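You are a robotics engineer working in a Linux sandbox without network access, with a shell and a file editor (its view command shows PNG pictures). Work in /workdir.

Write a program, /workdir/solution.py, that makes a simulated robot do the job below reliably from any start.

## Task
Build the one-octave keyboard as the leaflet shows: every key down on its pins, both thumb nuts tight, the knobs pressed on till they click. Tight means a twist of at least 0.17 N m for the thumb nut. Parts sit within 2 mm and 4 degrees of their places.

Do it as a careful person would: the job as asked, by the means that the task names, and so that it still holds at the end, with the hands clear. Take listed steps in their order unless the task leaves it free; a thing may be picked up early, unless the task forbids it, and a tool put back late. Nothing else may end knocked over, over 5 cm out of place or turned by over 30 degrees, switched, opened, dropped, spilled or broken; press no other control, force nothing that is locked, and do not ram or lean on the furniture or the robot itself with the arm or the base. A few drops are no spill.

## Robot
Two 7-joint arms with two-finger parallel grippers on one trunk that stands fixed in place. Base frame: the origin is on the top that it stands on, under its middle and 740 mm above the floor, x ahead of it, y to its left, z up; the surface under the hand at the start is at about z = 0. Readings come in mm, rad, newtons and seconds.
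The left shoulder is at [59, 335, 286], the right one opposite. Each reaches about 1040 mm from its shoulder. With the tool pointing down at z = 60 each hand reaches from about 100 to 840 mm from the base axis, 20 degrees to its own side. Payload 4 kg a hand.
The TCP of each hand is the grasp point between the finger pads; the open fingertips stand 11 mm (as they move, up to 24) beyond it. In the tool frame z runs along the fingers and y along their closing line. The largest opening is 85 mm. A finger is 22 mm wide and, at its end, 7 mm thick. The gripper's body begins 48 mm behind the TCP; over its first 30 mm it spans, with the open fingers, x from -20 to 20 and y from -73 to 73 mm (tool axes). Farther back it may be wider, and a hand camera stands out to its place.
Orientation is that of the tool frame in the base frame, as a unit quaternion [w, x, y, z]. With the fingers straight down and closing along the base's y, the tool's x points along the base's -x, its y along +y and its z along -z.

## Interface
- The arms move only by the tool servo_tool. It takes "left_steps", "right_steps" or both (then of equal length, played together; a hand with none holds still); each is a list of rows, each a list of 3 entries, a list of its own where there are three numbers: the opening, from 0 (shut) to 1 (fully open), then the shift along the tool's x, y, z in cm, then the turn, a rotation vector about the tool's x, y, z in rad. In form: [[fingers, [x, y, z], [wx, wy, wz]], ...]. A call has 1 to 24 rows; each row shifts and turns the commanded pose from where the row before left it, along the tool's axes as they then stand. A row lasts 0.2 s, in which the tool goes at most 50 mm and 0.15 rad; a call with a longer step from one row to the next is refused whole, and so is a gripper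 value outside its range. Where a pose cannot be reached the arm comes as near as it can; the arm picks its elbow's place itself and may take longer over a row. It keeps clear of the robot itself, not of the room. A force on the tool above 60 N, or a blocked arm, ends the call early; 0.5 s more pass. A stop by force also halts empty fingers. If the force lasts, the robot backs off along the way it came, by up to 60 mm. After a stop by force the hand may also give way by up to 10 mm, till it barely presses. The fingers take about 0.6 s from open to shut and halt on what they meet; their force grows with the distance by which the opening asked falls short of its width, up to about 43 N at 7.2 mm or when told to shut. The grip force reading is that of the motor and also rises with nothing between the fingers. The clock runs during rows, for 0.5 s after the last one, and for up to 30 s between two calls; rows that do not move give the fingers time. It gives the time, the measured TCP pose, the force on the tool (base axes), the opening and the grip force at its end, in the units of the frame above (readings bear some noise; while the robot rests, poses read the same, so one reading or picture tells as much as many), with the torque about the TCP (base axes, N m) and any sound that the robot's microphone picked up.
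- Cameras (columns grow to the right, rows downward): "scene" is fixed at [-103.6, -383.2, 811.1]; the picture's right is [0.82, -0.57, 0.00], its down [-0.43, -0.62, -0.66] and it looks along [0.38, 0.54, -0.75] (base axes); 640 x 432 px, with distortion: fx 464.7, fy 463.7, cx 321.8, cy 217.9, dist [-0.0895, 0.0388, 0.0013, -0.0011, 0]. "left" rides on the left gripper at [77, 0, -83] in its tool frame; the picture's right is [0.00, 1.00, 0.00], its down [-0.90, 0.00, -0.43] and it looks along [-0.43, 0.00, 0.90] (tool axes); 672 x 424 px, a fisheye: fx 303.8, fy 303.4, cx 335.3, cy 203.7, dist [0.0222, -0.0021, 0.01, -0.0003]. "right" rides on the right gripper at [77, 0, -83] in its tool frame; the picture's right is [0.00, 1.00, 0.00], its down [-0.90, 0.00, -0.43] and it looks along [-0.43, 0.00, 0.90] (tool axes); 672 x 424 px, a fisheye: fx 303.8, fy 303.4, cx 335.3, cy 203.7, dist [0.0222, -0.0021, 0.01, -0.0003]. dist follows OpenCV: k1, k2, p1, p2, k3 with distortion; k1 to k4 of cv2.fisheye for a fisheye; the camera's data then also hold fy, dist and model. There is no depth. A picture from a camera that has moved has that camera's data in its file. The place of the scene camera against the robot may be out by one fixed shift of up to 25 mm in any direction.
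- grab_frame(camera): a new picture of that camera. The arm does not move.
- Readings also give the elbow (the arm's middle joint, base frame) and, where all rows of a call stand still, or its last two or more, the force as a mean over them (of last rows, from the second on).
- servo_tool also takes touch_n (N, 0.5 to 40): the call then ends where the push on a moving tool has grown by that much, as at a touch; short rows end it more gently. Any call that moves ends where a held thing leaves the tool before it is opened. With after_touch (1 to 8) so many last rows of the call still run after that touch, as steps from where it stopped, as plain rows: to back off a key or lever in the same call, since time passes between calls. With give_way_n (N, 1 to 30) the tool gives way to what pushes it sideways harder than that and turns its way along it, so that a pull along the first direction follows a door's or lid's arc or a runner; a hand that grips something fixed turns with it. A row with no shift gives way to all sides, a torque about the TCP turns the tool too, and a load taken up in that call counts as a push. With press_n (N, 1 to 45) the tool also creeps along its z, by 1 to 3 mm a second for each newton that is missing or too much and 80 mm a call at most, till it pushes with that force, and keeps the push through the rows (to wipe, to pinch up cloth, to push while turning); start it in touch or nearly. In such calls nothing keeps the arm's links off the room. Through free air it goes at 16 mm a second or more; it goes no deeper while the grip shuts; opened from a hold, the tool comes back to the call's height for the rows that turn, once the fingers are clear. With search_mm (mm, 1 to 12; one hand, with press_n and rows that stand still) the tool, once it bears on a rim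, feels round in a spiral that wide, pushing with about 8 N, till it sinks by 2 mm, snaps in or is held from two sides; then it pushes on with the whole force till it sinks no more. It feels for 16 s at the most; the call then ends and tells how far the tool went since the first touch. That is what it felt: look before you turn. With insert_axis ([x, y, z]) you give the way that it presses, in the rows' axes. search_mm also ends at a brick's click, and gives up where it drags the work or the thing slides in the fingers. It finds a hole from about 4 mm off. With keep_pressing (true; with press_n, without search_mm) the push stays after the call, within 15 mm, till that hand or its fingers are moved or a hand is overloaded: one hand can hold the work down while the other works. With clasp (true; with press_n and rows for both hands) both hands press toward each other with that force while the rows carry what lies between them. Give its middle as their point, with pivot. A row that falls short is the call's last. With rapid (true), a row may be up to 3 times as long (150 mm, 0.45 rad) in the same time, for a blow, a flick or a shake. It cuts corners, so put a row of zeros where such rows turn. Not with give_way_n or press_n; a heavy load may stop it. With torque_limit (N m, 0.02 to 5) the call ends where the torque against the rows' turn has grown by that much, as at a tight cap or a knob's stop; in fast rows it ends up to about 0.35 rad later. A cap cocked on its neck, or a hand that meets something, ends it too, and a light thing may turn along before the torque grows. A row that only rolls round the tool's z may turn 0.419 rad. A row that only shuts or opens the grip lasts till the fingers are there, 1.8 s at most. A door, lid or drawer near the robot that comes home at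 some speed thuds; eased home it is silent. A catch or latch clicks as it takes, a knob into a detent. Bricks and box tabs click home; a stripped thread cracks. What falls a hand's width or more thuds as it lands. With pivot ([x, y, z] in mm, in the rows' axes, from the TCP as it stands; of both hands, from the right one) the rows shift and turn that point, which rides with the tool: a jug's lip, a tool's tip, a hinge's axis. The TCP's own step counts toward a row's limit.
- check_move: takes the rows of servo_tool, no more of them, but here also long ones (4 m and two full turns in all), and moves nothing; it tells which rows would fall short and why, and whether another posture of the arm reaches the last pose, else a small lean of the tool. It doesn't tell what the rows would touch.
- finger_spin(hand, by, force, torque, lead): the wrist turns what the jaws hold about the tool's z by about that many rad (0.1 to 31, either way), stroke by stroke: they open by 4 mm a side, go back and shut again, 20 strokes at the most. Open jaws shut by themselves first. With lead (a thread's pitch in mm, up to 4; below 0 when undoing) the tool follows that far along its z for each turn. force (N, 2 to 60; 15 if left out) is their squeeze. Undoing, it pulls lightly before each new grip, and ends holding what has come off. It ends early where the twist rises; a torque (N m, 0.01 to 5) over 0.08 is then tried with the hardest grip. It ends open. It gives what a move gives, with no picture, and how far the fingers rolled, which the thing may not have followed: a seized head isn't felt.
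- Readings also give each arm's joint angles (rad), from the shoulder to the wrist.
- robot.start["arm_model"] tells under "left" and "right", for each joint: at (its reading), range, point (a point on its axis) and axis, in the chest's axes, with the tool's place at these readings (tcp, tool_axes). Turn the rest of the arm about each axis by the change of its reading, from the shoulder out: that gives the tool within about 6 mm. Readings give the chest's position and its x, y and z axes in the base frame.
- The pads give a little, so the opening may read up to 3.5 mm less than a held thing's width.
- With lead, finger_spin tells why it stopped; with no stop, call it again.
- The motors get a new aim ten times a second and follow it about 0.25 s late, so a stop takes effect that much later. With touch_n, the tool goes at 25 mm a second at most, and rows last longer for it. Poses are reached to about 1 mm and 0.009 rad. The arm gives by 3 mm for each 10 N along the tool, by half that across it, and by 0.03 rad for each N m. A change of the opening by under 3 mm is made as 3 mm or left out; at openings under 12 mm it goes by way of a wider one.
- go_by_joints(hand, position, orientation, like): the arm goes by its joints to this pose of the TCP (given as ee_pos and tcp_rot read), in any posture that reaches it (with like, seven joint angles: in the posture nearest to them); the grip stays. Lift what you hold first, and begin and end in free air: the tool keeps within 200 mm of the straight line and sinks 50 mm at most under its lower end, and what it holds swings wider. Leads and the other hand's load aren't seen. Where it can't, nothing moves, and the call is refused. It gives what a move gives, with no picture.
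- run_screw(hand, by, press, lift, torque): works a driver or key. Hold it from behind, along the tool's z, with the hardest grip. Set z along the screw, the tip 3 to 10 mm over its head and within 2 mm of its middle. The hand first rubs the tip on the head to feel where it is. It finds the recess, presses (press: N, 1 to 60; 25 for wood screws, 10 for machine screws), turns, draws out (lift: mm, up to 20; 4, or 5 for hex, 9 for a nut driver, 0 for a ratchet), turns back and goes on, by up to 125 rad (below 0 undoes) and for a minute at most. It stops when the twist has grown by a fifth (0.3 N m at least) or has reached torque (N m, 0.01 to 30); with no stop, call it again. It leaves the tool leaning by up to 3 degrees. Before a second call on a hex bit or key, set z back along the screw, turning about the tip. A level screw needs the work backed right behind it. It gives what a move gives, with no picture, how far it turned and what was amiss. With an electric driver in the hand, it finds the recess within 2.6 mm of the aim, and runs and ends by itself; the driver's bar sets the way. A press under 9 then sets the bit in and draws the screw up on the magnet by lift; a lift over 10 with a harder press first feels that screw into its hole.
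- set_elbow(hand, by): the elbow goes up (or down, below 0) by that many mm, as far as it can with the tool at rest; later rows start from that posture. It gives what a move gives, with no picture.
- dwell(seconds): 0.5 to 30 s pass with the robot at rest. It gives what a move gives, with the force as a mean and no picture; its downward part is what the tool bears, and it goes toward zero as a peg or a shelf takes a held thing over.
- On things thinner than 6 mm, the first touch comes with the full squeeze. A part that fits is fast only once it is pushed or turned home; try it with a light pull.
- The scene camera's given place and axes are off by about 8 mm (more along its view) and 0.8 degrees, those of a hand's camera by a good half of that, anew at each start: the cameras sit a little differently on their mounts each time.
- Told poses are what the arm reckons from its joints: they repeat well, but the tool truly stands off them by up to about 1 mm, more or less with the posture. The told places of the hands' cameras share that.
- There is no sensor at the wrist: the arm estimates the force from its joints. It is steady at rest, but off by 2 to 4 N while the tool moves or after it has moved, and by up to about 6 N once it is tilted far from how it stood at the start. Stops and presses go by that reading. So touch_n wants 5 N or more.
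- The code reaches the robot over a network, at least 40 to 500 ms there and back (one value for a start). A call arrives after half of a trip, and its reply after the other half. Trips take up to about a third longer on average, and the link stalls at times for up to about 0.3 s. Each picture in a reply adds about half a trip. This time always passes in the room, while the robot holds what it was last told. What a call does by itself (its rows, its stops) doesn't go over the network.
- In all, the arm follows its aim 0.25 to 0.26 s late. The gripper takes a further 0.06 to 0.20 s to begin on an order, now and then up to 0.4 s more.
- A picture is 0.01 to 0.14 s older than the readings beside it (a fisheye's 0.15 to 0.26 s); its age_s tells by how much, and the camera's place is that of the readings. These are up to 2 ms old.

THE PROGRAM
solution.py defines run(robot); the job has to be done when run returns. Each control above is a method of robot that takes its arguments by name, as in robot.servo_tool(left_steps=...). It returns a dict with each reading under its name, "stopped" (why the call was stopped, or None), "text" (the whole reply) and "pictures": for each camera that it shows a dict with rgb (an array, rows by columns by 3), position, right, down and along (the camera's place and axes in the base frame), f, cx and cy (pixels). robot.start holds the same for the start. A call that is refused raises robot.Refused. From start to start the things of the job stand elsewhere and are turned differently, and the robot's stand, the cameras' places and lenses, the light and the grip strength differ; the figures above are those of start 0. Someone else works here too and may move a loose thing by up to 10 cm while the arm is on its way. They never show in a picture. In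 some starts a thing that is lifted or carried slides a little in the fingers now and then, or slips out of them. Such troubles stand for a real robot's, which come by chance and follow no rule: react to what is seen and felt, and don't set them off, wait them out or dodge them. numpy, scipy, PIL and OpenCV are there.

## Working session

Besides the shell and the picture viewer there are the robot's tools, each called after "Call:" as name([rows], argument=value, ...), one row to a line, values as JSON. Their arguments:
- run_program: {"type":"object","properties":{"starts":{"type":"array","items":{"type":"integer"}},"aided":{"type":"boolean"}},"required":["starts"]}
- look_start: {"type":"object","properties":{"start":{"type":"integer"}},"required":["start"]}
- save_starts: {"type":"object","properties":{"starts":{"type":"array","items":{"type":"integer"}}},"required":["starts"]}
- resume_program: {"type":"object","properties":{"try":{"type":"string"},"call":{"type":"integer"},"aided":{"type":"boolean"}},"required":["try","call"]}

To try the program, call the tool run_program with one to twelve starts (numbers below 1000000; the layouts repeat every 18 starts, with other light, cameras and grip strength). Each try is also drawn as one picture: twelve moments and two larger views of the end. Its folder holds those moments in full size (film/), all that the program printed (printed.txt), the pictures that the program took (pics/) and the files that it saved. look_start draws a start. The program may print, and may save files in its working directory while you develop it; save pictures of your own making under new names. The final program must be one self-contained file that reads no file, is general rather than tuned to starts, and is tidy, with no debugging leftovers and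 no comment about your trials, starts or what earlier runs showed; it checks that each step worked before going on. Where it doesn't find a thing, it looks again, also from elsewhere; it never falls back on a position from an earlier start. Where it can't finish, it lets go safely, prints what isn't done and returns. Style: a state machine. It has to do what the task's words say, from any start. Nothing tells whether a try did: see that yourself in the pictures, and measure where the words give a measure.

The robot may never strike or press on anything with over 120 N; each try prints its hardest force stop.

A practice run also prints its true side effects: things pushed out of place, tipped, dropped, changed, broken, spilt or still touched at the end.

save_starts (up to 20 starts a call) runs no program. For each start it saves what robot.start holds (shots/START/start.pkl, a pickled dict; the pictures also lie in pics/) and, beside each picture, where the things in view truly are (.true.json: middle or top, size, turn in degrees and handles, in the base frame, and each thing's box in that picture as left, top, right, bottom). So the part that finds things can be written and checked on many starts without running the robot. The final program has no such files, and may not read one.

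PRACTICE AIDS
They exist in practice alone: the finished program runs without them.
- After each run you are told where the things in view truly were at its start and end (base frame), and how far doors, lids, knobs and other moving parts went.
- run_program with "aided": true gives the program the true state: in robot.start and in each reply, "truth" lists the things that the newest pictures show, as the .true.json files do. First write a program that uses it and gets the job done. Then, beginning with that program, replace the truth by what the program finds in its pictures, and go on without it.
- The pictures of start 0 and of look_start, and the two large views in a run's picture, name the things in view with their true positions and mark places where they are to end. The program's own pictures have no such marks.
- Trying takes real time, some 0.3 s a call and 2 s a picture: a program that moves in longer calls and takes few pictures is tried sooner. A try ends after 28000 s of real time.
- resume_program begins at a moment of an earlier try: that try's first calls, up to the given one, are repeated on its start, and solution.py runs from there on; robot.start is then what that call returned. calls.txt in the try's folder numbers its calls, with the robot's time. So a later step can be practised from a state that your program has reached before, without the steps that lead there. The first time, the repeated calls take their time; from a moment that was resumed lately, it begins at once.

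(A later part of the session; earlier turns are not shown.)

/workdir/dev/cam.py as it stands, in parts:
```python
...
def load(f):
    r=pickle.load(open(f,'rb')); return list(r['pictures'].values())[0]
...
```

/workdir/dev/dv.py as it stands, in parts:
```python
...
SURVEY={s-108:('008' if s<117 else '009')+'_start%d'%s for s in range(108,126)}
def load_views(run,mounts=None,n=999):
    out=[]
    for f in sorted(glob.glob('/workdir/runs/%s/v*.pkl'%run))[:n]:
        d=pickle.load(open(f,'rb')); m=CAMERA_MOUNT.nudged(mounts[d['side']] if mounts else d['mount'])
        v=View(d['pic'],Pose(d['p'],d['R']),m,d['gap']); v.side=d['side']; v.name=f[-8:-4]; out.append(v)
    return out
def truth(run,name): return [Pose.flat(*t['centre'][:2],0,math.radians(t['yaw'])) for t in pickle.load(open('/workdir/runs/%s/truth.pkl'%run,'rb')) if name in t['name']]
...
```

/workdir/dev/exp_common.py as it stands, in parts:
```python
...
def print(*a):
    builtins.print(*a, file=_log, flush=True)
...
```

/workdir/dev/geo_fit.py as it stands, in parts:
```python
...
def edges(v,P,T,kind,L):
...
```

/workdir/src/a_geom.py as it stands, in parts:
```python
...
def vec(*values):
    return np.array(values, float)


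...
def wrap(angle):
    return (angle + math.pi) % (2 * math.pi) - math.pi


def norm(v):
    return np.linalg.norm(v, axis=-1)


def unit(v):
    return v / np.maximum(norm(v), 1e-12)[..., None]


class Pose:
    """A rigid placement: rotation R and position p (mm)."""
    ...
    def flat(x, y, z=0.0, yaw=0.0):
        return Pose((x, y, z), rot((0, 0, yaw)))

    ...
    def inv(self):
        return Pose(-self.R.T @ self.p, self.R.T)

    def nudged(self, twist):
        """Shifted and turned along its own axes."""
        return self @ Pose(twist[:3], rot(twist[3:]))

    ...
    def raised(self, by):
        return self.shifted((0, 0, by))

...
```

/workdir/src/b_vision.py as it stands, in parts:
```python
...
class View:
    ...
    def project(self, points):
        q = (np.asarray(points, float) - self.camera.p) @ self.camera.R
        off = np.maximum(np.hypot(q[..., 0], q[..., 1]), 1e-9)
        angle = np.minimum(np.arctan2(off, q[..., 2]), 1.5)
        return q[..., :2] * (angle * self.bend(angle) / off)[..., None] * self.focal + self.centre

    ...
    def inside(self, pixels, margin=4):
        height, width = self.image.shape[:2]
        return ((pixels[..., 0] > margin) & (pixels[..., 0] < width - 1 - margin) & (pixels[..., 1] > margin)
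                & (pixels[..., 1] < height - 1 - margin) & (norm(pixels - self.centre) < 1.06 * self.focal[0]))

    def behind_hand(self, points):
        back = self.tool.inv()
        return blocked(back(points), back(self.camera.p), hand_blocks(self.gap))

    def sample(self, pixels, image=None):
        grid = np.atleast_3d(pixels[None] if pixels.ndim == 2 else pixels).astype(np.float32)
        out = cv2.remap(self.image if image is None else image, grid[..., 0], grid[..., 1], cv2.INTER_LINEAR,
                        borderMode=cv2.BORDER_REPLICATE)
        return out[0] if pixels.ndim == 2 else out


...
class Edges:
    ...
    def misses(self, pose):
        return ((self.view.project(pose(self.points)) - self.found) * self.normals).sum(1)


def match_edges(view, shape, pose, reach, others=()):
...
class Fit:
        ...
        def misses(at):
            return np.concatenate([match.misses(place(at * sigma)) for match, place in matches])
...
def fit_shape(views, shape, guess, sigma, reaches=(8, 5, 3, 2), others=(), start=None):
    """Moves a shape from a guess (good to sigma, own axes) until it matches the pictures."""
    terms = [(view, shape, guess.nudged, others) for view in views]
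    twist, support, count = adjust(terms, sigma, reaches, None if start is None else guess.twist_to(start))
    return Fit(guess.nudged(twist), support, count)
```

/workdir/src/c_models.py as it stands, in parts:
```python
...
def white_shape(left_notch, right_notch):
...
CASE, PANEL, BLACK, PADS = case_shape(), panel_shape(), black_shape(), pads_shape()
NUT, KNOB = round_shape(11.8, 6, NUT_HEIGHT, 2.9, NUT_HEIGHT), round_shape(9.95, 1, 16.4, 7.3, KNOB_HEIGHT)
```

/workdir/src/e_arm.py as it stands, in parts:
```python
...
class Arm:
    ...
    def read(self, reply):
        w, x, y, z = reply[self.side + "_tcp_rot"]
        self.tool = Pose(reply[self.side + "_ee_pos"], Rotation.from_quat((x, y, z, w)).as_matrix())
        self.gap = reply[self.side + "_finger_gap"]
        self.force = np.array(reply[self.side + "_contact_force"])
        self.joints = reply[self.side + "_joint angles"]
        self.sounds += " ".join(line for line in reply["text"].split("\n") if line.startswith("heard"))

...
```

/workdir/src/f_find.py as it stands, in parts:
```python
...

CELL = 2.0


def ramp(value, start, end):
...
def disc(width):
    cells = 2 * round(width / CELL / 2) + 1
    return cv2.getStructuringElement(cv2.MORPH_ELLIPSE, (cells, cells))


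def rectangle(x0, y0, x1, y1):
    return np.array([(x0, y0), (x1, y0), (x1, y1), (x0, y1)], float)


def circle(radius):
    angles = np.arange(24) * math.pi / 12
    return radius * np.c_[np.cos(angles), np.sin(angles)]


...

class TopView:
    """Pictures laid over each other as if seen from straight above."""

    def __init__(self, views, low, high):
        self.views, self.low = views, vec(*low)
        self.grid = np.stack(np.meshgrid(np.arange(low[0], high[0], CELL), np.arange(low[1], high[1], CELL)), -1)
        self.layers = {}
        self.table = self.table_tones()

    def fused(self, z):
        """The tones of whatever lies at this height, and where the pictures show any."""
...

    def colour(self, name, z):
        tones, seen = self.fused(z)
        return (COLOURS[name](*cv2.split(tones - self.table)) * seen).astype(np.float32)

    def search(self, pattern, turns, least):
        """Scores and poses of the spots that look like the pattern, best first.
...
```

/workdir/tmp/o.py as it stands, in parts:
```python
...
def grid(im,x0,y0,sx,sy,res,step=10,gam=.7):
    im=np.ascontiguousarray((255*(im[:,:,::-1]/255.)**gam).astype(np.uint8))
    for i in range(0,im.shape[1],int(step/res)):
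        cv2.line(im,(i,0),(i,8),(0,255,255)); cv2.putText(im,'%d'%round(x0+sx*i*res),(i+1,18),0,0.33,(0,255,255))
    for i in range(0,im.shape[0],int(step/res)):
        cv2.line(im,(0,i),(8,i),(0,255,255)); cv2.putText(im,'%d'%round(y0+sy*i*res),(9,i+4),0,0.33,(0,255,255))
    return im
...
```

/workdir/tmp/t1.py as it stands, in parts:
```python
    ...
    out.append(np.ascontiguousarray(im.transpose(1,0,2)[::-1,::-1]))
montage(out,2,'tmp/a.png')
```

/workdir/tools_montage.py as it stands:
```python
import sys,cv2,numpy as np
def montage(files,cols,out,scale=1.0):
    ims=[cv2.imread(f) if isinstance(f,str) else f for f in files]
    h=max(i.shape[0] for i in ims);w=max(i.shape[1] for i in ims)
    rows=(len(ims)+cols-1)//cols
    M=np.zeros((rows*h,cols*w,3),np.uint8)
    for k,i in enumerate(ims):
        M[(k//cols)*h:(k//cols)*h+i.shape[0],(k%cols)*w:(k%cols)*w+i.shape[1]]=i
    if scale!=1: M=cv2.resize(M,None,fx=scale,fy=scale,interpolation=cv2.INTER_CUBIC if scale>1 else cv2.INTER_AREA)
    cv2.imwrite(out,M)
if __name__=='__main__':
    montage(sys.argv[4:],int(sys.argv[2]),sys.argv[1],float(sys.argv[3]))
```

```bash
cd /workdir; cat >> src/b_vision.py <<'E'


def scan_shape(views, shape, guess, sigma, others=(), tries=800):
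    """Of many poses around a guess, the one whose edges fall on the most contrast."""
    twists = np.random.default_rng(0).normal(size=(tries, 6)) * sigma
    turns = guess.R @ Rotation.from_rotvec(twists[:, 3:]).as_matrix()
    score = np.zeros(tries)
    for view in views:
        match = match_edges(view, shape, guess, 2, others)
        if len(match.points):
            pixels = view.project(match.points @ turns.transpose(0, 2, 1) + guess(twists[:, None, :3]))
            one, other = (view.sample(pixels + way * match.normals, view.tones) for way in (-1.5, 1.5))
            score += np.minimum(norm((one - other)[..., :3]), 0.3).sum(1)
    return guess.nudged(twists[score.argmax()])
E
cat >> src/f_find.py <<'E'


@dataclass(eq=False)
class Kind:
    name: str
    shape: Shape
    round: bool = False


@dataclass(eq=False)
class Thing:
    kind: Kind
    pose: Pose
    support: float = 1.0


WHITE_KINDS = {notches: Kind("white key", white_shape(*notches)) for notches in ((0, 1), (1, 1), (1, 0), (0, 0))}
BLACK_KIND, PANEL_KIND = Kind("black key", BLACK), Kind("panel", PANEL)
NUT_KIND, KNOB_KIND = Kind("thumb nut", NUT, True), Kind("knob", KNOB, True)
CASE_PATTERN = [("red", 16, [rectangle(-94, a, 94, b) for a, b in ((-70, -50), (-30, -14), (26, 46))], 12),
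                ("green", 16, [rectangle(-94, a, 94, b) for a, b in ((-83, -70), (-50, -30), (-14, 26))], 12),
                ("black", 40, [rectangle(-94, 49, 94, 83)], 12)]
# the kinds that one pattern finds, the pattern, its least score, how many there are and how high they lie
FAMILIES = [([PANEL_KIND], [("green", 23, [rectangle(-111, -29, 111, 29)], 12)], 0.5, 1, 17),
            (list(WHITE_KINDS.values()), [("white", 16, [rectangle(-8, -64, 8, 64)], 10)], 0.35, 8, 0),
            ([NUT_KIND], [("yellow", 16, [circle(11.8)], 8)], 0.3, 2, 0),
            ([KNOB_KIND], [("white", 16, [circle(6.5)], 6), ("orange", 16, [circle(11)], 8)], 0.22, 3, 0),
            ([BLACK_KIND], [("black", 23, [rectangle(-7, -39, 7, 39)], 16)], 0.25, 5, 0)]
HALF_TURN = Pose.flat(0, 0, 0, math.pi)


def best_views(views, point, count=5):
    seeing = [view for view in views if view.inside(view.project(point), 20) and not view.behind_hand(point[None])[0]]
    return sorted(seeing, key=lambda view: norm(view.camera.p - point))[:count]


def covers(shape, pose, points, margin=0.0):
    """Which points lie over the shape or within a margin of it."""
    local = pose.inv()(points)[..., None, :2]
    return ((local > shape.blocks[:, 0, :2] - margin) & (local < shape.blocks[:, 1, :2] + margin)).all(-1).any(-1)


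def identify(views, kinds, guess, others):
    """Which of the kinds lies near the guess, and which way round."""
    spread = vec(4, 4, 0, 0, 0, 0 if kinds[0].round else 5 / kinds[0].shape.blocks.max())
    options = []
    for kind in kinds:
        for start in (guess,) if kind.round else (guess, guess @ HALF_TURN):
            start = scan_shape(views, kind.shape, start, spread, others)
            fit = fit_shape(views, kind.shape, start, (2, 2, 0.7, 0.002, 0.002, 0.04), (4, 3, 2), others)
            options.append(Thing(kind, fit.pose, fit.support * min(1, fit.count / 25)))
    return max(options, key=lambda thing: thing.support)


def find_things(top, fixed, verbose=False):
    """The loose parts; fixed lists the shapes and poses of what is known to be no loose part."""
    things = []
    for kinds, pattern, least, count, z in FAMILIES:
        known = fixed + [(thing.kind.shape, thing.pose) for thing in things]
        hits = [(s, pose.raised(z)) for s, pose in top.search(pattern, 1 if kinds[0].round else 90, least)
                if not any(covers(shape, place, pose.p, 3) for shape, place in known)]
        options = []
        for s, pose in hits[:2 * count + 6]:
            views = best_views(top.views, pose.p)
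            if views:
                options.append(identify(views, kinds, pose, known))
                options[-1].score = s
        for thing in sorted(options, key=lambda thing: -thing.support):
            if not any(covers(other.kind.shape, other.pose, thing.pose.p, 3) for other in things if other.support > .55):
                things.append(thing)
    return things
E
cat > tmp/t2.py <<'E'
exec(open('dev/dv.py').read())
M=pickle.load(open('tmp/mounts18.pkl','rb'))
NAME={'white key':'white','black key':'black','panel':'panel','thumb nut':'nut','knob':'knob'}
for L in map(int,sys.argv[1:]):
    vs=load_views(SURVEY[L],M[L]); t0=time.time()
    if L==0: vs=[v for v in vs if v.side=='left']
    T=TopView(vs,(-60,-800),(780,800))
    th=find_things(T,[(CASE,truth(SURVEY[L],'case')[0])])
    print('L',L,'t %.0f'%(time.time()-t0),end=' ')
    for n,cnt in (('panel',1),('white key',8),('thumb nut',2),('knob',3),('black key',5)):
        tr=truth(SURVEY[L],NAME[n]); print('|',n[0],end=' ')
        for t in [t for t in th if t.kind.name==n][:cnt+2]:
            m=[q for q in tr if norm(q.p[:2]-t.pose.p[:2])<10]
            ok=m and norm(m[0].p[:2]-t.pose.p[:2])<2.5 and (t.kind.round or abs(wrap(m[0].yaw-t.pose.yaw))<.04)
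            ty=''.join('CDEZ'[i] for i,k in enumerate(WHITE_KINDS.values()) if k is t.kind)
            print('%s%d%s'%(ty,100*t.support,'*' if ok else '!!' if m else '(%d)'%(100*t.score)),end=' ')
    print(flush=True)
    pickle.dump([(t.kind.name,[i for i,k in enumerate(WHITE_KINDS.values()) if k is t.kind],t.pose.p,t.pose.R,t.support,t.score) for t in th],open('tmp/things%d.pkl'%L,'wb'))
E
(python tmp/t2.py 0 1 2 3 4 5 6 7 8 > tmp/o1 &  python tmp/t2.py 9 10 11 12 13 14 15 16 17 > tmp/o2; wait); cat tmp/o1 tmp/o2
```

```text
L 0 t 37 | p 85* | w C98* Z94* E93* C91* D91* D85* E84* D72* C52(47) Z52(47) | t 93(80) 80* 56(30) 55(61) | k 81(46) 77(44) 45(28) 44(24) 41(24) | b 87* 86* 82* 82* 68* 59(37) 55(48) 
L 1 t 51 | p 90* | w C95* Z91* D89* E88* D87* C85* E83* D82* E59(46) Z58(54) | t 96(82) 91* 54(72) 45(31) | k 79(48) 68(54) 68(52) 56(25) 47(26) | b 90* 87* 86* 83* 79* 64(32) 39(35) 
L 2 t 48 | p 84* | w E89* D89* C88* C81* E77* D73* D71* Z59* Z55(48) C50(52) | t 84(84) 61* 52(75) 38(33) | k 73(33) 73(32) 65(43) 45(25) 37(25) | b 77* 74* 72* 67* 63* 60(64) 49(61) 
L 3 t 54 | p 84* | w C99* D98* D95* Z92* C89* E85* D84* E83* Z62(55) E57(56) | t 89(85) 81* 46(71) 42(38) | k 87(46) 65(57) 62(51) 54(25) 43(25) | b 91* 90* 90* 89* 88* 43(31) 42(36) 
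L 4 t 51 | p 64* | w C93* E88* E81* C80* Z79* D72* D70* D69* E63(52) Z63(55) | t 85(82) 81* 49(74) 34(35) | k 74(57) 71(56) 68(46) 45(31) 42(30) | b 86* 82* 79* 76* 74* 43(40) 39(42) 
L 5 t 49 | p 87* | w C99* D98* E97* E92* C89* Z89* D85* D81* Z68(57) Z61(54) | t 91* 89(80) 53(73) 44(35) | k 77(40) 75(57) 71(52) 64(28) 56(27) | b 91* 89* 85* 85* 82* 49(48) 42(45) 
L 6 t 47 | p 87* | w C97* E96* D94* E92* Z88* C85* D85* D85* E71(58) Z69(57) | t 90(79) 85* 60(35) 54(73) | k 80(57) 76(54) 71(56) 64(29) 59(31) | b 94* 89* 84* 84* 80* 64(37) 50(42) 
L 7 t 53 | p 70* | w C96* E91* D89* C86* E83* D81* Z77* D74* Z56(56) E51(53) | t 88(83) 83* 54(33) 45(32) | k 72(30) 70(51) 68(53) 52(50) 44(25) | b 96* 81* 80* 78* 77* 45(38) 43(49) 
L 8 t 53 | p 85* | w C94* E91* Z89* D87* D86* E86* D85* C77* D57(47) Z56(53) | t 84(85) 80* 57(62) 48(73) | k 76(58) 70(57) 61(31) 57(44) 55(32) | b 91* 90* 85* 83* 81* 47(44) 45(59) 
L 9 t 47 | p 95* | w D96* E95* C93* Z91* D91* C91* E90* D77* Z68(62) Z66(55) | t 93(81) 83* 64(37) 53(75) | k 77(38) 75(52) 67(56) 46(25) 45(29) | b 93* 86* 86* 85* 84* 45(49) 44(39) 
L 10 t 50 | p 77* | w C99* D93* Z87* E87* C87* E81* D69* D65* Z54(54) E53(65) | t 93(81) 86* 53(74) 47(30) | k 73(33) 66(52) 63(51) 40(27) 38(28) | b 86* 81* 74* 71* 70* 42(40) 35(48) 
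L 11 t 47 | p 88* | w D97* C96* E95* C94* D80* E75* Z71(50) D71* Z71* Z63(49) | t 85(83) 81* 49(36) 47(74) | k 73(56) 71(57) 69(55) 48(27) 45(27) | b 79* 78* 69* 65(41) 63* 60(40) 57* 
L 12 t 53 | p 83* | w D91* D88* Z86* E86* C82* C81* D79* E78* Z56(50) E56(50) | t 90* 89(83) 50(72) 37(31) | k 76(55) 68(36) 57(58) 56(26) 46(24) | b 87* 77* 67* 67* 59* 55(50) 48(42) 
L 13 t 51 | p 91* | w E97* D95* C93* Z85* D85* C85* D84* E83* E61(56) C58(52) | t 92* 91(81) 55(74) 51(33) | k 78(51) 75(56) 65(53) 47(30) 46(25) | b 91* 88* 85* 83* 80* 48(40) 45(45) 
L 14 t 46 | p 92* | w E99* C99* D94* D93* C90* Z88* D88* E81* Z67(53) C66(54) | t 89(79) 88* 54(33) 50(73) | k 76(58) 70(56) 59(52) 49(33) 46(26) | b 93* 92* 88* 87* 73* 59(40) 52(41) 
L 15 t 48 | p 81* | w E77* D72* E69* D69* Z68* D66* C63* C58(53) C58* E56(56) | t 85(82) 80* 48(73) 39(31) | k 74(41) 72(53) 68(55) 34(26) 31(23) | b 80* 80* 79* 72* 66* 50(41) 47(47) 
L 16 t 52 | p 85* | w C97* E95* D91* E90* C89* D85* Z77* D75* Z63(49) E54(62) | t 81(84) 77* 57(34) 46(74) | k 73(53) 69(56) 64(51) 46(29) 43(26) | b 85* 84* 81* 67* 64* 53(40) 38(39) 
L 17 t 50 | p 86* | w E99* C94* D94* E92* D91* Z91* C86* D85* Z60(47) C60(54) | t 90(80) 79* 51(73) 44(36) | k 84(50) 84(35) 67(37) 51(30) 50(29) | b 90* 89* 84* 81* 61* 43(39) 40(47) 
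```

```bash
cd /workdir; python - <<'E'
s=open('src/b_vision.py').read()
s+='''

def merit(views, shape, pose, others=()):
    """The share of a shape's edges that show in the pictures, beyond what chance gives at that spot."""
    def share(place):
        matches = [match_edges(view, shape, place, 2, others) for view in views]
        return sum(m.trust @ (abs(m.misses(place)) < 0.9) for m in matches) / max(sum(len(m.trust) for m in matches), 30)
    return share(pose) - np.mean([share(pose.nudged(vec(x, y, 0, 0, 0, 0))) for x in (-5, 5) for y in (-5, 5)])
'''
open('src/b_vision.py','w').write(s)
s=open('src/f_find.py').read()
s=s.replace("options.append(Thing(kind, fit.pose, fit.support * min(1, fit.count / 25)))","options.append(Thing(kind, fit.pose, merit(views, kind.shape, fit.pose, others)))")
s=s.replace("other.support > .55","other.support > .4")
open('src/f_find.py','w').write(s)
E
(python tmp/t2.py 0 1 2 3 4 5 6 7 8 > tmp/o1 &  python tmp/t2.py 9 10 11 12 13 14 15 16 17 > tmp/o2; wait); cat tmp/o1 tmp/o2
```

```text
L 0 t 54 | p 70* | w E75* C75* C74* Z69* D64* D62* E58* D55* Z25(47) E20(54) | t 53(80) 48* 26(30) 24(31) | k 55(46) 53(44) 20(24) 13(28) 13(25) | b 69* 64* 62* 61* 51* 29(48) 26(34) 
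L 1 t 45 | p 57* | w C74* Z71* D65* D62* D60* E60* E59* C56* Z27(54) E27(46) | t 70(82) 55* 12(72) 9(31) | k 58(48) 43(52) 41(54) 20(25) 15(26) | b 69* 68* 62* 60* 55* 38(32) 37(32) 
L 2 t 51 | p 67* | w D75* C73* E71* C66* E60* D58* D55* Z41* Z29(48) D25(50) | t 57(84) 32* 17(75) 13(33) | k 53(33) 49(32) 39(43) 11(25) 11(24) | b 58* 57* 51* 48* 42* 26(64) 20(64) 
L 3 t 64 | p 74* | w D84* C80* Z77* C73* D71* D63* E61* E61* Z29(51) E27(53) | t 64(85) 57* 14(30) 12(38) | k 67(46) 46(57) 38(51) 16(25) 9(30) | b 77* 71* 69* 69* 68* 22(35) 15(40) 
L 4 t 47 | p 44* | w C79* E67* Z62* E60* C54* D54* D53* D45* Z37(53) Z35(57) | t 59(82) 53* 16(34) 12(35) | k 55(57) 48(46) 47(56) 16(24) 11(24) | b 63* 62* 57* 57* 56* 21(42) 21(48) 
L 5 t 60 | p 64* | w C79* D76* E75* Z71* E66* C65* D63* D57* Z34(57) Z32(57) | t 64* 63(80) 19(42) 17(73) | k 57(57) 52(40) 47(52) 18(26) 14(31) | b 68* 65* 65* 59* 58* 28(48) 22(41) 
L 6 t 63 | p 59* | w C75* D71* E69* Z67* C64* E64* D61* D56* Z31(57) Z30(55) | t 59(79) 55* 28(35) 16(34) | k 55(57) 45(54) 44(56) 20(31) 17(25) | b 63* 61* 61* 59* 58* 25(48) 20(41) 
L 7 t 66 | p 51* | w C79* E73* D66* Z64* C62* D57* D56* E55* Z37(56) Z36(53) | t 68(83) 62* 30(33) 13(32) | k 46(51) 45(53) 28(50) 21(30) 14(24) | b 82* 60* 58* 57* 56* 19(49) 18(47) 
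L 8 t 65 | p 62* | w C74* Z73* E71* D69* D66* E63* C61* D60* D28(47) E26(59) | t 65(85) 58* 27(62) 23(73) | k 58(58) 48(57) 42(44) 16(31) 15(30) | b 72* 72* 64* 64* 60* 26(59) 26(39) 
L 9 t 60 | p 68* | w D81* C74* E72* Z71* D70* C70* E65* D48* Z45(62) Z33(59) | t 63(81) 49* 36(37) 32(31) | k 52(52) 52(38) 45(56) 15(29) 15(29) | b 72* 68* 67* 66* 58* 24(49) 18(42) 
L 10 t 42 | p 60* | w C84* D78* Z71* C70* E65* E55* D50* D47* E35(65) Z33(58) | t 72(81) 61* 23(30) 21(74) | k 53(33) 47(51) 44(52) 17(25) 8(24) | b 70* 63* 62* 56* 53* 17(41) 15(52) 
L 11 t 47 | p 75* | w D86* C73* C73* E67* D59* E54* Z52(50) Z50* D48* Z29(49) | t 62* 54(83) 26(36) 15(39) | k 56(56) 49(57) 45(55) 20(30) 14(28) | b 63* 59* 50* 39* 39* 36(41) 33(48) 
L 12 t 60 | p 58* | w D73* Z71* D70* E67* C62* C62* D60* E59* Z36(50) C31(50) | t 67* 66(83) 14(72) 7(31) | k 54(55) 43(36) 36(58) 16(28) 14(24) | b 70* 61* 53* 46* 44* 39(50) 26(42) 
L 13 t 51 | p 57* | w D77* E76* Z73* D65* C62* C61* E60* D58* Z32(49) Z26(56) | t 70* 65(81) 23(33) 20(31) | k 57(51) 54(56) 43(53) 12(25) 10(25) | b 72* 70* 66* 63* 62* 24(45) 16(40) 
L 14 t 59 | p 66* | w C78* E78* D77* D67* Z66* D65* C65* E49* Z46(59) C31(54) | t 61* 57(79) 26(33) 21(34) | k 53(58) 46(56) 35(52) 12(25) 11(27) | b 71* 69* 68* 63* 55* 30(41) 22(40) 
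L 15 t 66 | p 64* | w E60* D58* E55* Z55* D46* D41* C40* C38* C31(53) Z29(55) | t 65(82) 58* 13(73) 12(38) | k 56(41) 56(53) 46(55) 11(23) 11(25) | b 64* 63* 61* 52* 50* 32(41) 27(47) 
L 16 t 62 | p 66* | w C79* E74* C72* E71* D70* D61* Z58* D55* Z42(49) Z33(50) | t 59(84) 51* 28(34) 20(74) | k 57(53) 49(56) 46(51) 16(25) 10(32) | b 66* 62* 60* 52* 48* 25(40) 22(49) 
L 17 t 62 | p 63* | w E78* C78* D77* Z74* D69* C68* E67* D58* Z34(47) Z30(54) | t 64(80) 51* 15(36) 12(35) | k 64(35) 62(50) 37(37) 20(30) 17(25) | b 72* 71* 69* 60* 37* 22(47) 15(59) 
```

```bash
cd /workdir; cat > tmp/t3.py <<'E'
exec(open('dev/dv.py').read())
M=pickle.load(open('tmp/mounts18.pkl','rb'))
out=[]
for L in map(int,sys.argv[1:]):
    vs=load_views(SURVEY[L],M[L]); t0=time.time()
    T=TopView(vs,(-60,-800),(780,800))
    f,_=T.fused(16)
    g=f[...,2]-(f[...,0]+f[...,1])/3
    im=np.exp(np.dstack([g+f[...,1],g,g+f[...,0]])).clip(0,255).astype(np.uint8)
    im=np.ascontiguousarray(im.transpose(1,0,2)[::-1,::-1])
    for n,ty,p,R,s,sc in pickle.load(open('tmp/things%d.pkl'%L,'rb')):
        if s>.25:
            c=(int((800-p[1])/2),int((780-p[0])/2)); cv2.circle(im,c,3,(255,0,255),-1); cv2.putText(im,'%s%d'%(n[0],s*100),(c[0]+3,c[1]-3),0,.45,(255,255,0),1,cv2.LINE_AA)
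    out.append(im)
montage(out,2,'tmp/a.png',1.1)
E
python tmp/t3.py 9 11 12 15
```

```text
(no output)
```

View /workdir/tmp/a.png

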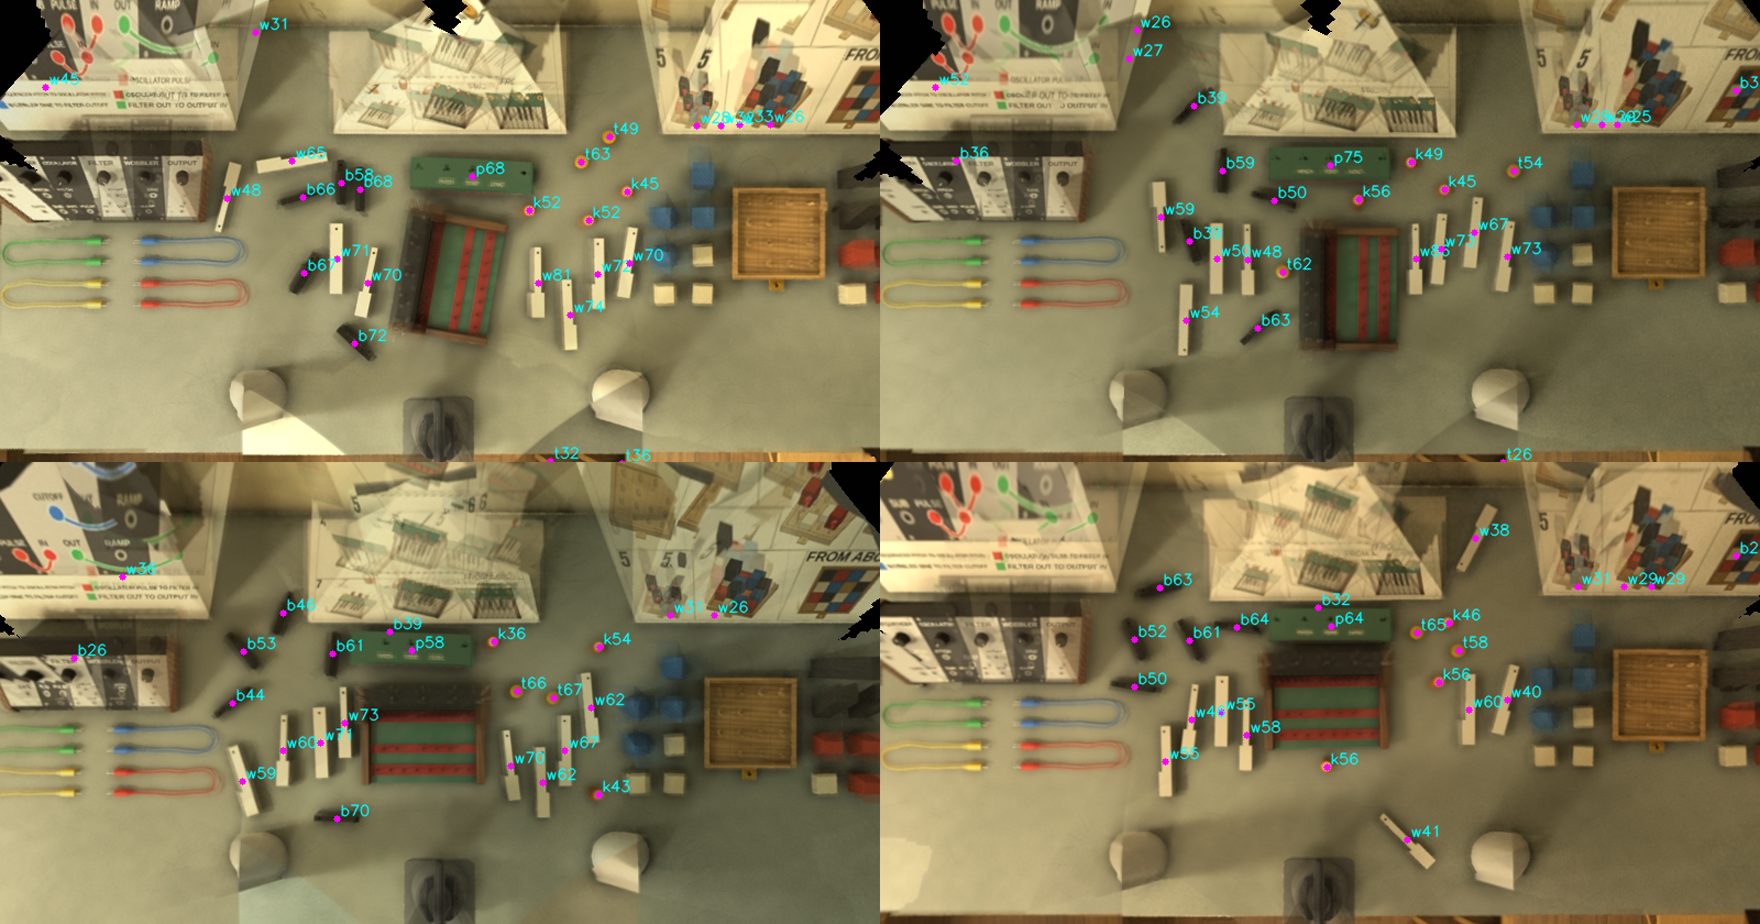

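```bash
cd /workdir; python - <<'E'
s=open('src/b_vision.py').read()
i=s.index('def merit(')
s=s[:i]+'''def merit(views, shape, pose, others=()):
    """The share of a shape's edges that show in the pictures, beyond what chance gives at that spot.

    Its ends count as much as its sides.
    """
    def share(place):
        matches = [match_edges(view, shape, place, 2, others) for view in views]
        shown = np.concatenate([match.trust * (abs(match.misses(place)) < 0.9) for match in matches])
        lengthwise = np.concatenate([abs(shape.edges[match.index, 4]) > 0.7 for match in matches])
        return np.mean([shown[group].sum() / (group.sum() + 4) for group in (lengthwise, ~lengthwise)])
    return share(pose) - np.mean([share(pose.nudged(vec(x, y, 0, 0, 0, 0))) for x in (-5, 5) for y in (-5, 5)])
'''
open('src/b_vision.py','w').write(s)
s=open('src/f_find.py').read()
s=s.replace("            if views:\n","            if len(views) > 1:\n")
s=s.replace('''

@dataclass(eq=False)
class Kind:''','''
    def clutter(self, known):
        """How high unknown things may stand on each cell: as high as no picture shows the table behind."""
        clear = np.zeros(self.grid.shape[:2], bool)
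        ground = np.dstack([self.grid, np.zeros(clear.shape)])
        masks = []
        for view in self.views:
            tones = cv2.GaussianBlur(view.sample(view.project(ground), view.tones), (0, 0), 0.7)
            off = tones[..., :3] - self.table
            masks.append((tones[..., 3] > 0.99) & (norm(off[..., :2]) < 0.11) & (off[..., 2] > -0.5) & (off[..., 2] < 0.22))
            masks[-1] = cv2.morphologyEx(masks[-1].astype(np.uint8), cv2.MORPH_OPEN, disc(10))
        heights = np.zeros(clear.shape, np.float32)
        for z in range(0, 300, 10):
            votes = np.zeros(clear.shape, np.uint8)
            for view, mask in zip(self.views, masks):
                scale = 1 - z / view.camera.p[2]
                if scale > 0.2:
                    shift = (1 - scale) * (view.camera.p[:2] - self.low) / CELL
                    votes += cv2.warpAffine(mask, np.c_[np.eye(2) * scale, shift], clear.shape[::-1])
            clear |= votes > 0
            heights[~clear] = z + 10
        for shape, pose in known:
            heights[covers(shape, pose, ground, 12)] = 0
        return cv2.morphologyEx(heights, cv2.MORPH_OPEN, disc(14))


@dataclass(eq=False)
class Kind:''')
open('src/f_find.py','w').write(s)
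E
cat > tmp/t3.py <<'E'
exec(open('dev/dv.py').read())
M=pickle.load(open('tmp/mounts18.pkl','rb'))
def load_things(L):
    K={'panel':(PANEL_KIND,1),'thumb nut':(NUT_KIND,2),'knob':(KNOB_KIND,3),'black key':(BLACK_KIND,5),'white key':(None,8)}
    out=[]
    for n,ty,p,R,s,sc in pickle.load(open('tmp/things%d.pkl'%L,'rb')):
        if n=='white key' and not any(norm(q.p[:2]-p[:2])<10 for q in truth(SURVEY[L],'white')): continue
        if sum(t.kind.name==n for t in out)<K[n][1]: out.append(Thing(K[n][0] or list(WHITE_KINDS.values())[ty[0]],Pose(p,R),s))
    return out
if __name__=='__main__':
  out=[]
  for L in map(int,sys.argv[1:]):
    vs=load_views(SURVEY[L],M[L]); t0=time.time()
    T=TopView(vs,(-60,-800),(780,800))
    f,_=T.fused(0)
    H=T.clutter([(CASE,truth(SURVEY[L],'case')[0])]+[(t.kind.shape,t.pose) for t in load_things(L)])
    print(time.time()-t0)
    im=np.exp(f[...,2]).clip(0,255).astype(np.uint8); im=cv2.merge([im]*3)
    c=cv2.applyColorMap((H*255/300).astype(np.uint8),cv2.COLORMAP_JET)
    im[H>0]=(im//3+c//1.5)[H>0]
    out.append(np.ascontiguousarray(im.transpose(1,0,2)[::-1,::-1]))
  montage(out,2,'tmp/a.png',1.1)
E
python tmp/t3.py 3 5 8 11 12 15
```

```text
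5.046217918395996
4.866793870925903
4.565219163894653
4.234499454498291
4.692300796508789
3.6708579063415527
```

View /workdir/tmp/a.png

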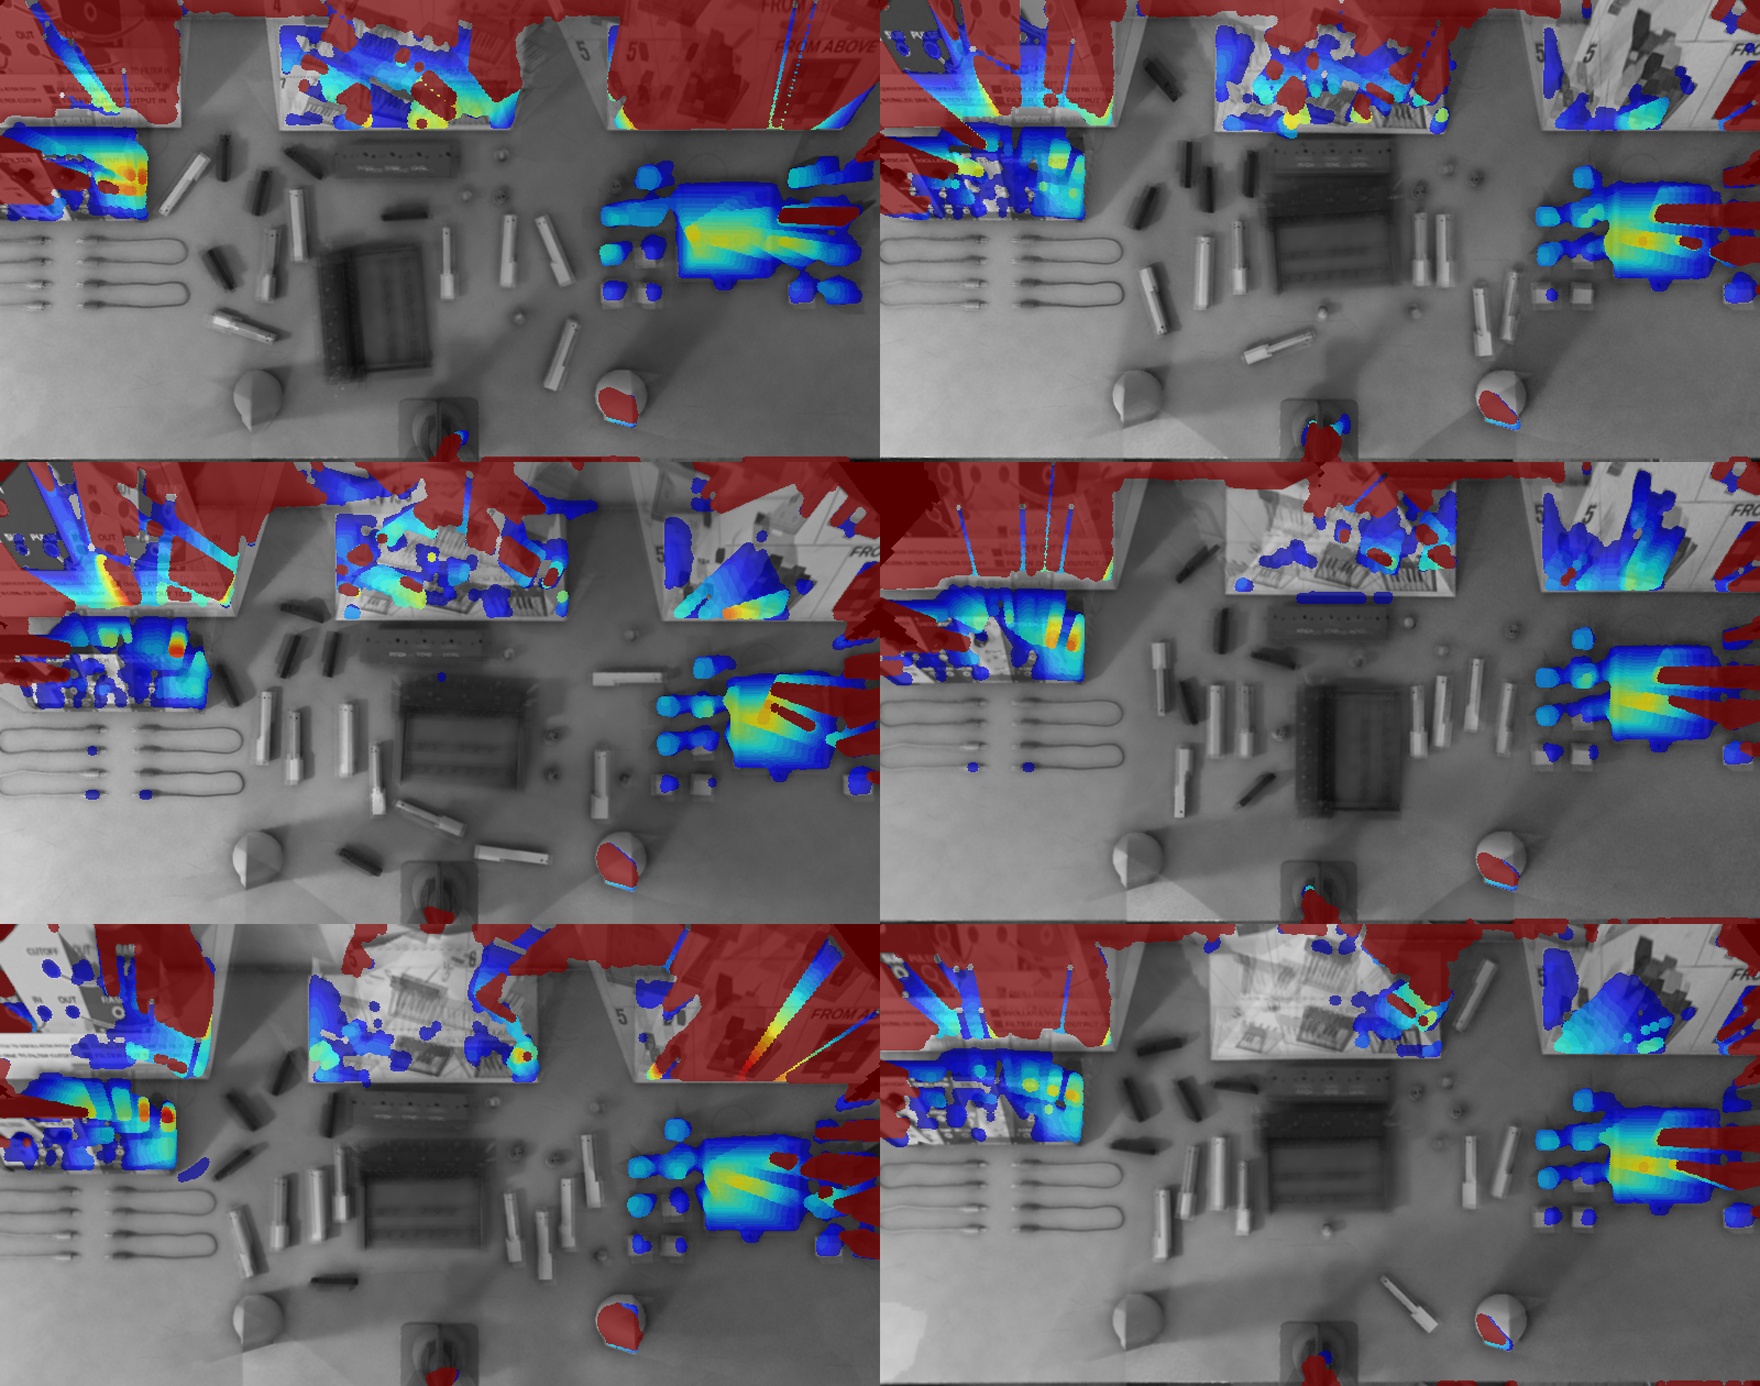

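```bash
cd /workdir; python - <<'E'
s=open('src/f_find.py').read()
a=s.index('class TopView'); b=s.index('    def colour(self')
s=s[:a]+'''def even_patches(tones, usable, width):
    """Numbers the patches of even tone that are at least so wide; 0 is no patch."""
    rough = cv2.morphologyEx(cv2.GaussianBlur(tones, (0, 0), 1), cv2.MORPH_GRADIENT, disc(6)).max(2)
    even = cv2.morphologyEx((usable & (rough < 0.12)).astype(np.uint8), cv2.MORPH_OPEN, disc(width))
    return cv2.connectedComponents(even)[1]


def touching(patches, spots):
    return np.isin(patches, patches[spots]) & (patches > 0)


def spread(tones, where):
    """Fills a map smoothly from the given cells."""
    sums = np.dstack([tones * where[..., None], where]).astype(np.float32)
    small = cv2.resize(sums, None, fx=0.25, fy=0.25, interpolation=cv2.INTER_AREA)
    sums = sum(cv2.GaussianBlur(small, (0, 0), width) / width ** 2 for width in (1.5, 5, 15, 45)) + 1e-12
    return cv2.resize(sums[..., :3] / sums[..., 3:], tones.shape[1::-1])


class TopView:
    """Pictures laid over each other as if seen from straight above."""

    def __init__(self, views, low, high):
        self.views, self.low = views, vec(*low)
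        self.grid = np.stack(np.meshgrid(np.arange(low[0], high[0], CELL), np.arange(low[1], high[1], CELL)), -1)
        self.layers = {}
        tones, seen = self.fused(0)
        self.patches = even_patches(tones, seen & (norm(tones[..., :2] - TABLE_TINT) < 0.25), 16)
        wide = cv2.erode((self.patches > 0).astype(np.uint8), disc(48), borderValue=0) > 0
        self.table = spread(tones, touching(self.patches, wide))

    def points(self, z):
        return np.dstack([self.grid, np.full(self.grid.shape[:2], z)])

    def fused(self, z):
        """The tones of whatever lies at this height, and where the pictures show any."""
        if z not in self.layers:
            points, total, weights = self.points(z), 0, 1e-9
            for view in self.views:
                tones = view.sample(view.project(points), view.tones)
                weight = (tones[..., 3:] * unit(points - view.camera.p)[..., 2:] ** 6).astype(np.float32)
                total, weights = total + weight * tones[..., :3], weights + weight
            self.layers[z] = total / weights, weights[..., 0] > 0.03
        return self.layers[z]

'''+s[b:]
a=s.index('    def clutter'); b=s.index('@dataclass(eq=False)\nclass Kind')
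s=s[:a]+'''    def clutter(self, known):
        """How high unknown things may stand on each cell: up to where a picture shows bare table behind."""
        ground = self.points(0)
        parts = np.any([covers(shape, pose, ground) for shape, pose in known], 0).astype(np.uint8)
        distance = CELL * cv2.distanceTransform(1 - parts, cv2.DIST_L2, 5)
        table = touching(self.patches, (distance > 12) & (distance < 30)) & (distance > 12)
        expected, masks = spread(self.fused(0)[0], table), []
        for view in self.views:
            tones = view.sample(view.project(ground), view.tones)
            off = tones[..., :3] - expected
            alike = (tones[..., 3] > 0.99) & (norm(off[..., :2]) < 0.13) & (off[..., 2] > -0.5) & (off[..., 2] < 0.25)
            patches = even_patches(tones[..., :3], alike, 6)
            bare = touching(patches, (table | (distance < 20)) & (abs(off[..., 2]) < 0.15))
            masks.append(cv2.dilate(bare.astype(np.uint8), disc(6)))
        heights, hidden = np.zeros(parts.shape, np.float32), distance > 14
        for z in range(0, 300, 10):
            for view, mask in zip(self.views, masks):
                scale = 1 - z / view.camera.p[2]
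                if scale > 0.2:
                    shift = (1 - scale) * (view.camera.p[:2] - self.low) / CELL
                    hidden &= cv2.warpAffine(mask, np.c_[np.eye(2) * scale, shift], parts.shape[::-1]) == 0
            heights[hidden] = z + 10
        return cv2.morphologyEx(heights, cv2.MORPH_OPEN, disc(16))


'''+s[b:]
s=s.replace("CELL = 2.0\n","CELL = 2.0\nTABLE_TINT = (0.08, -0.36)\n")
open('src/f_find.py','w').write(s)
E
python tmp/t3.py 3 5 8 11 12 15
```

```text
5.76610255241394
5.599963426589966
5.385169744491577
4.8209497928619385
4.76068902015686
4.006326198577881
```

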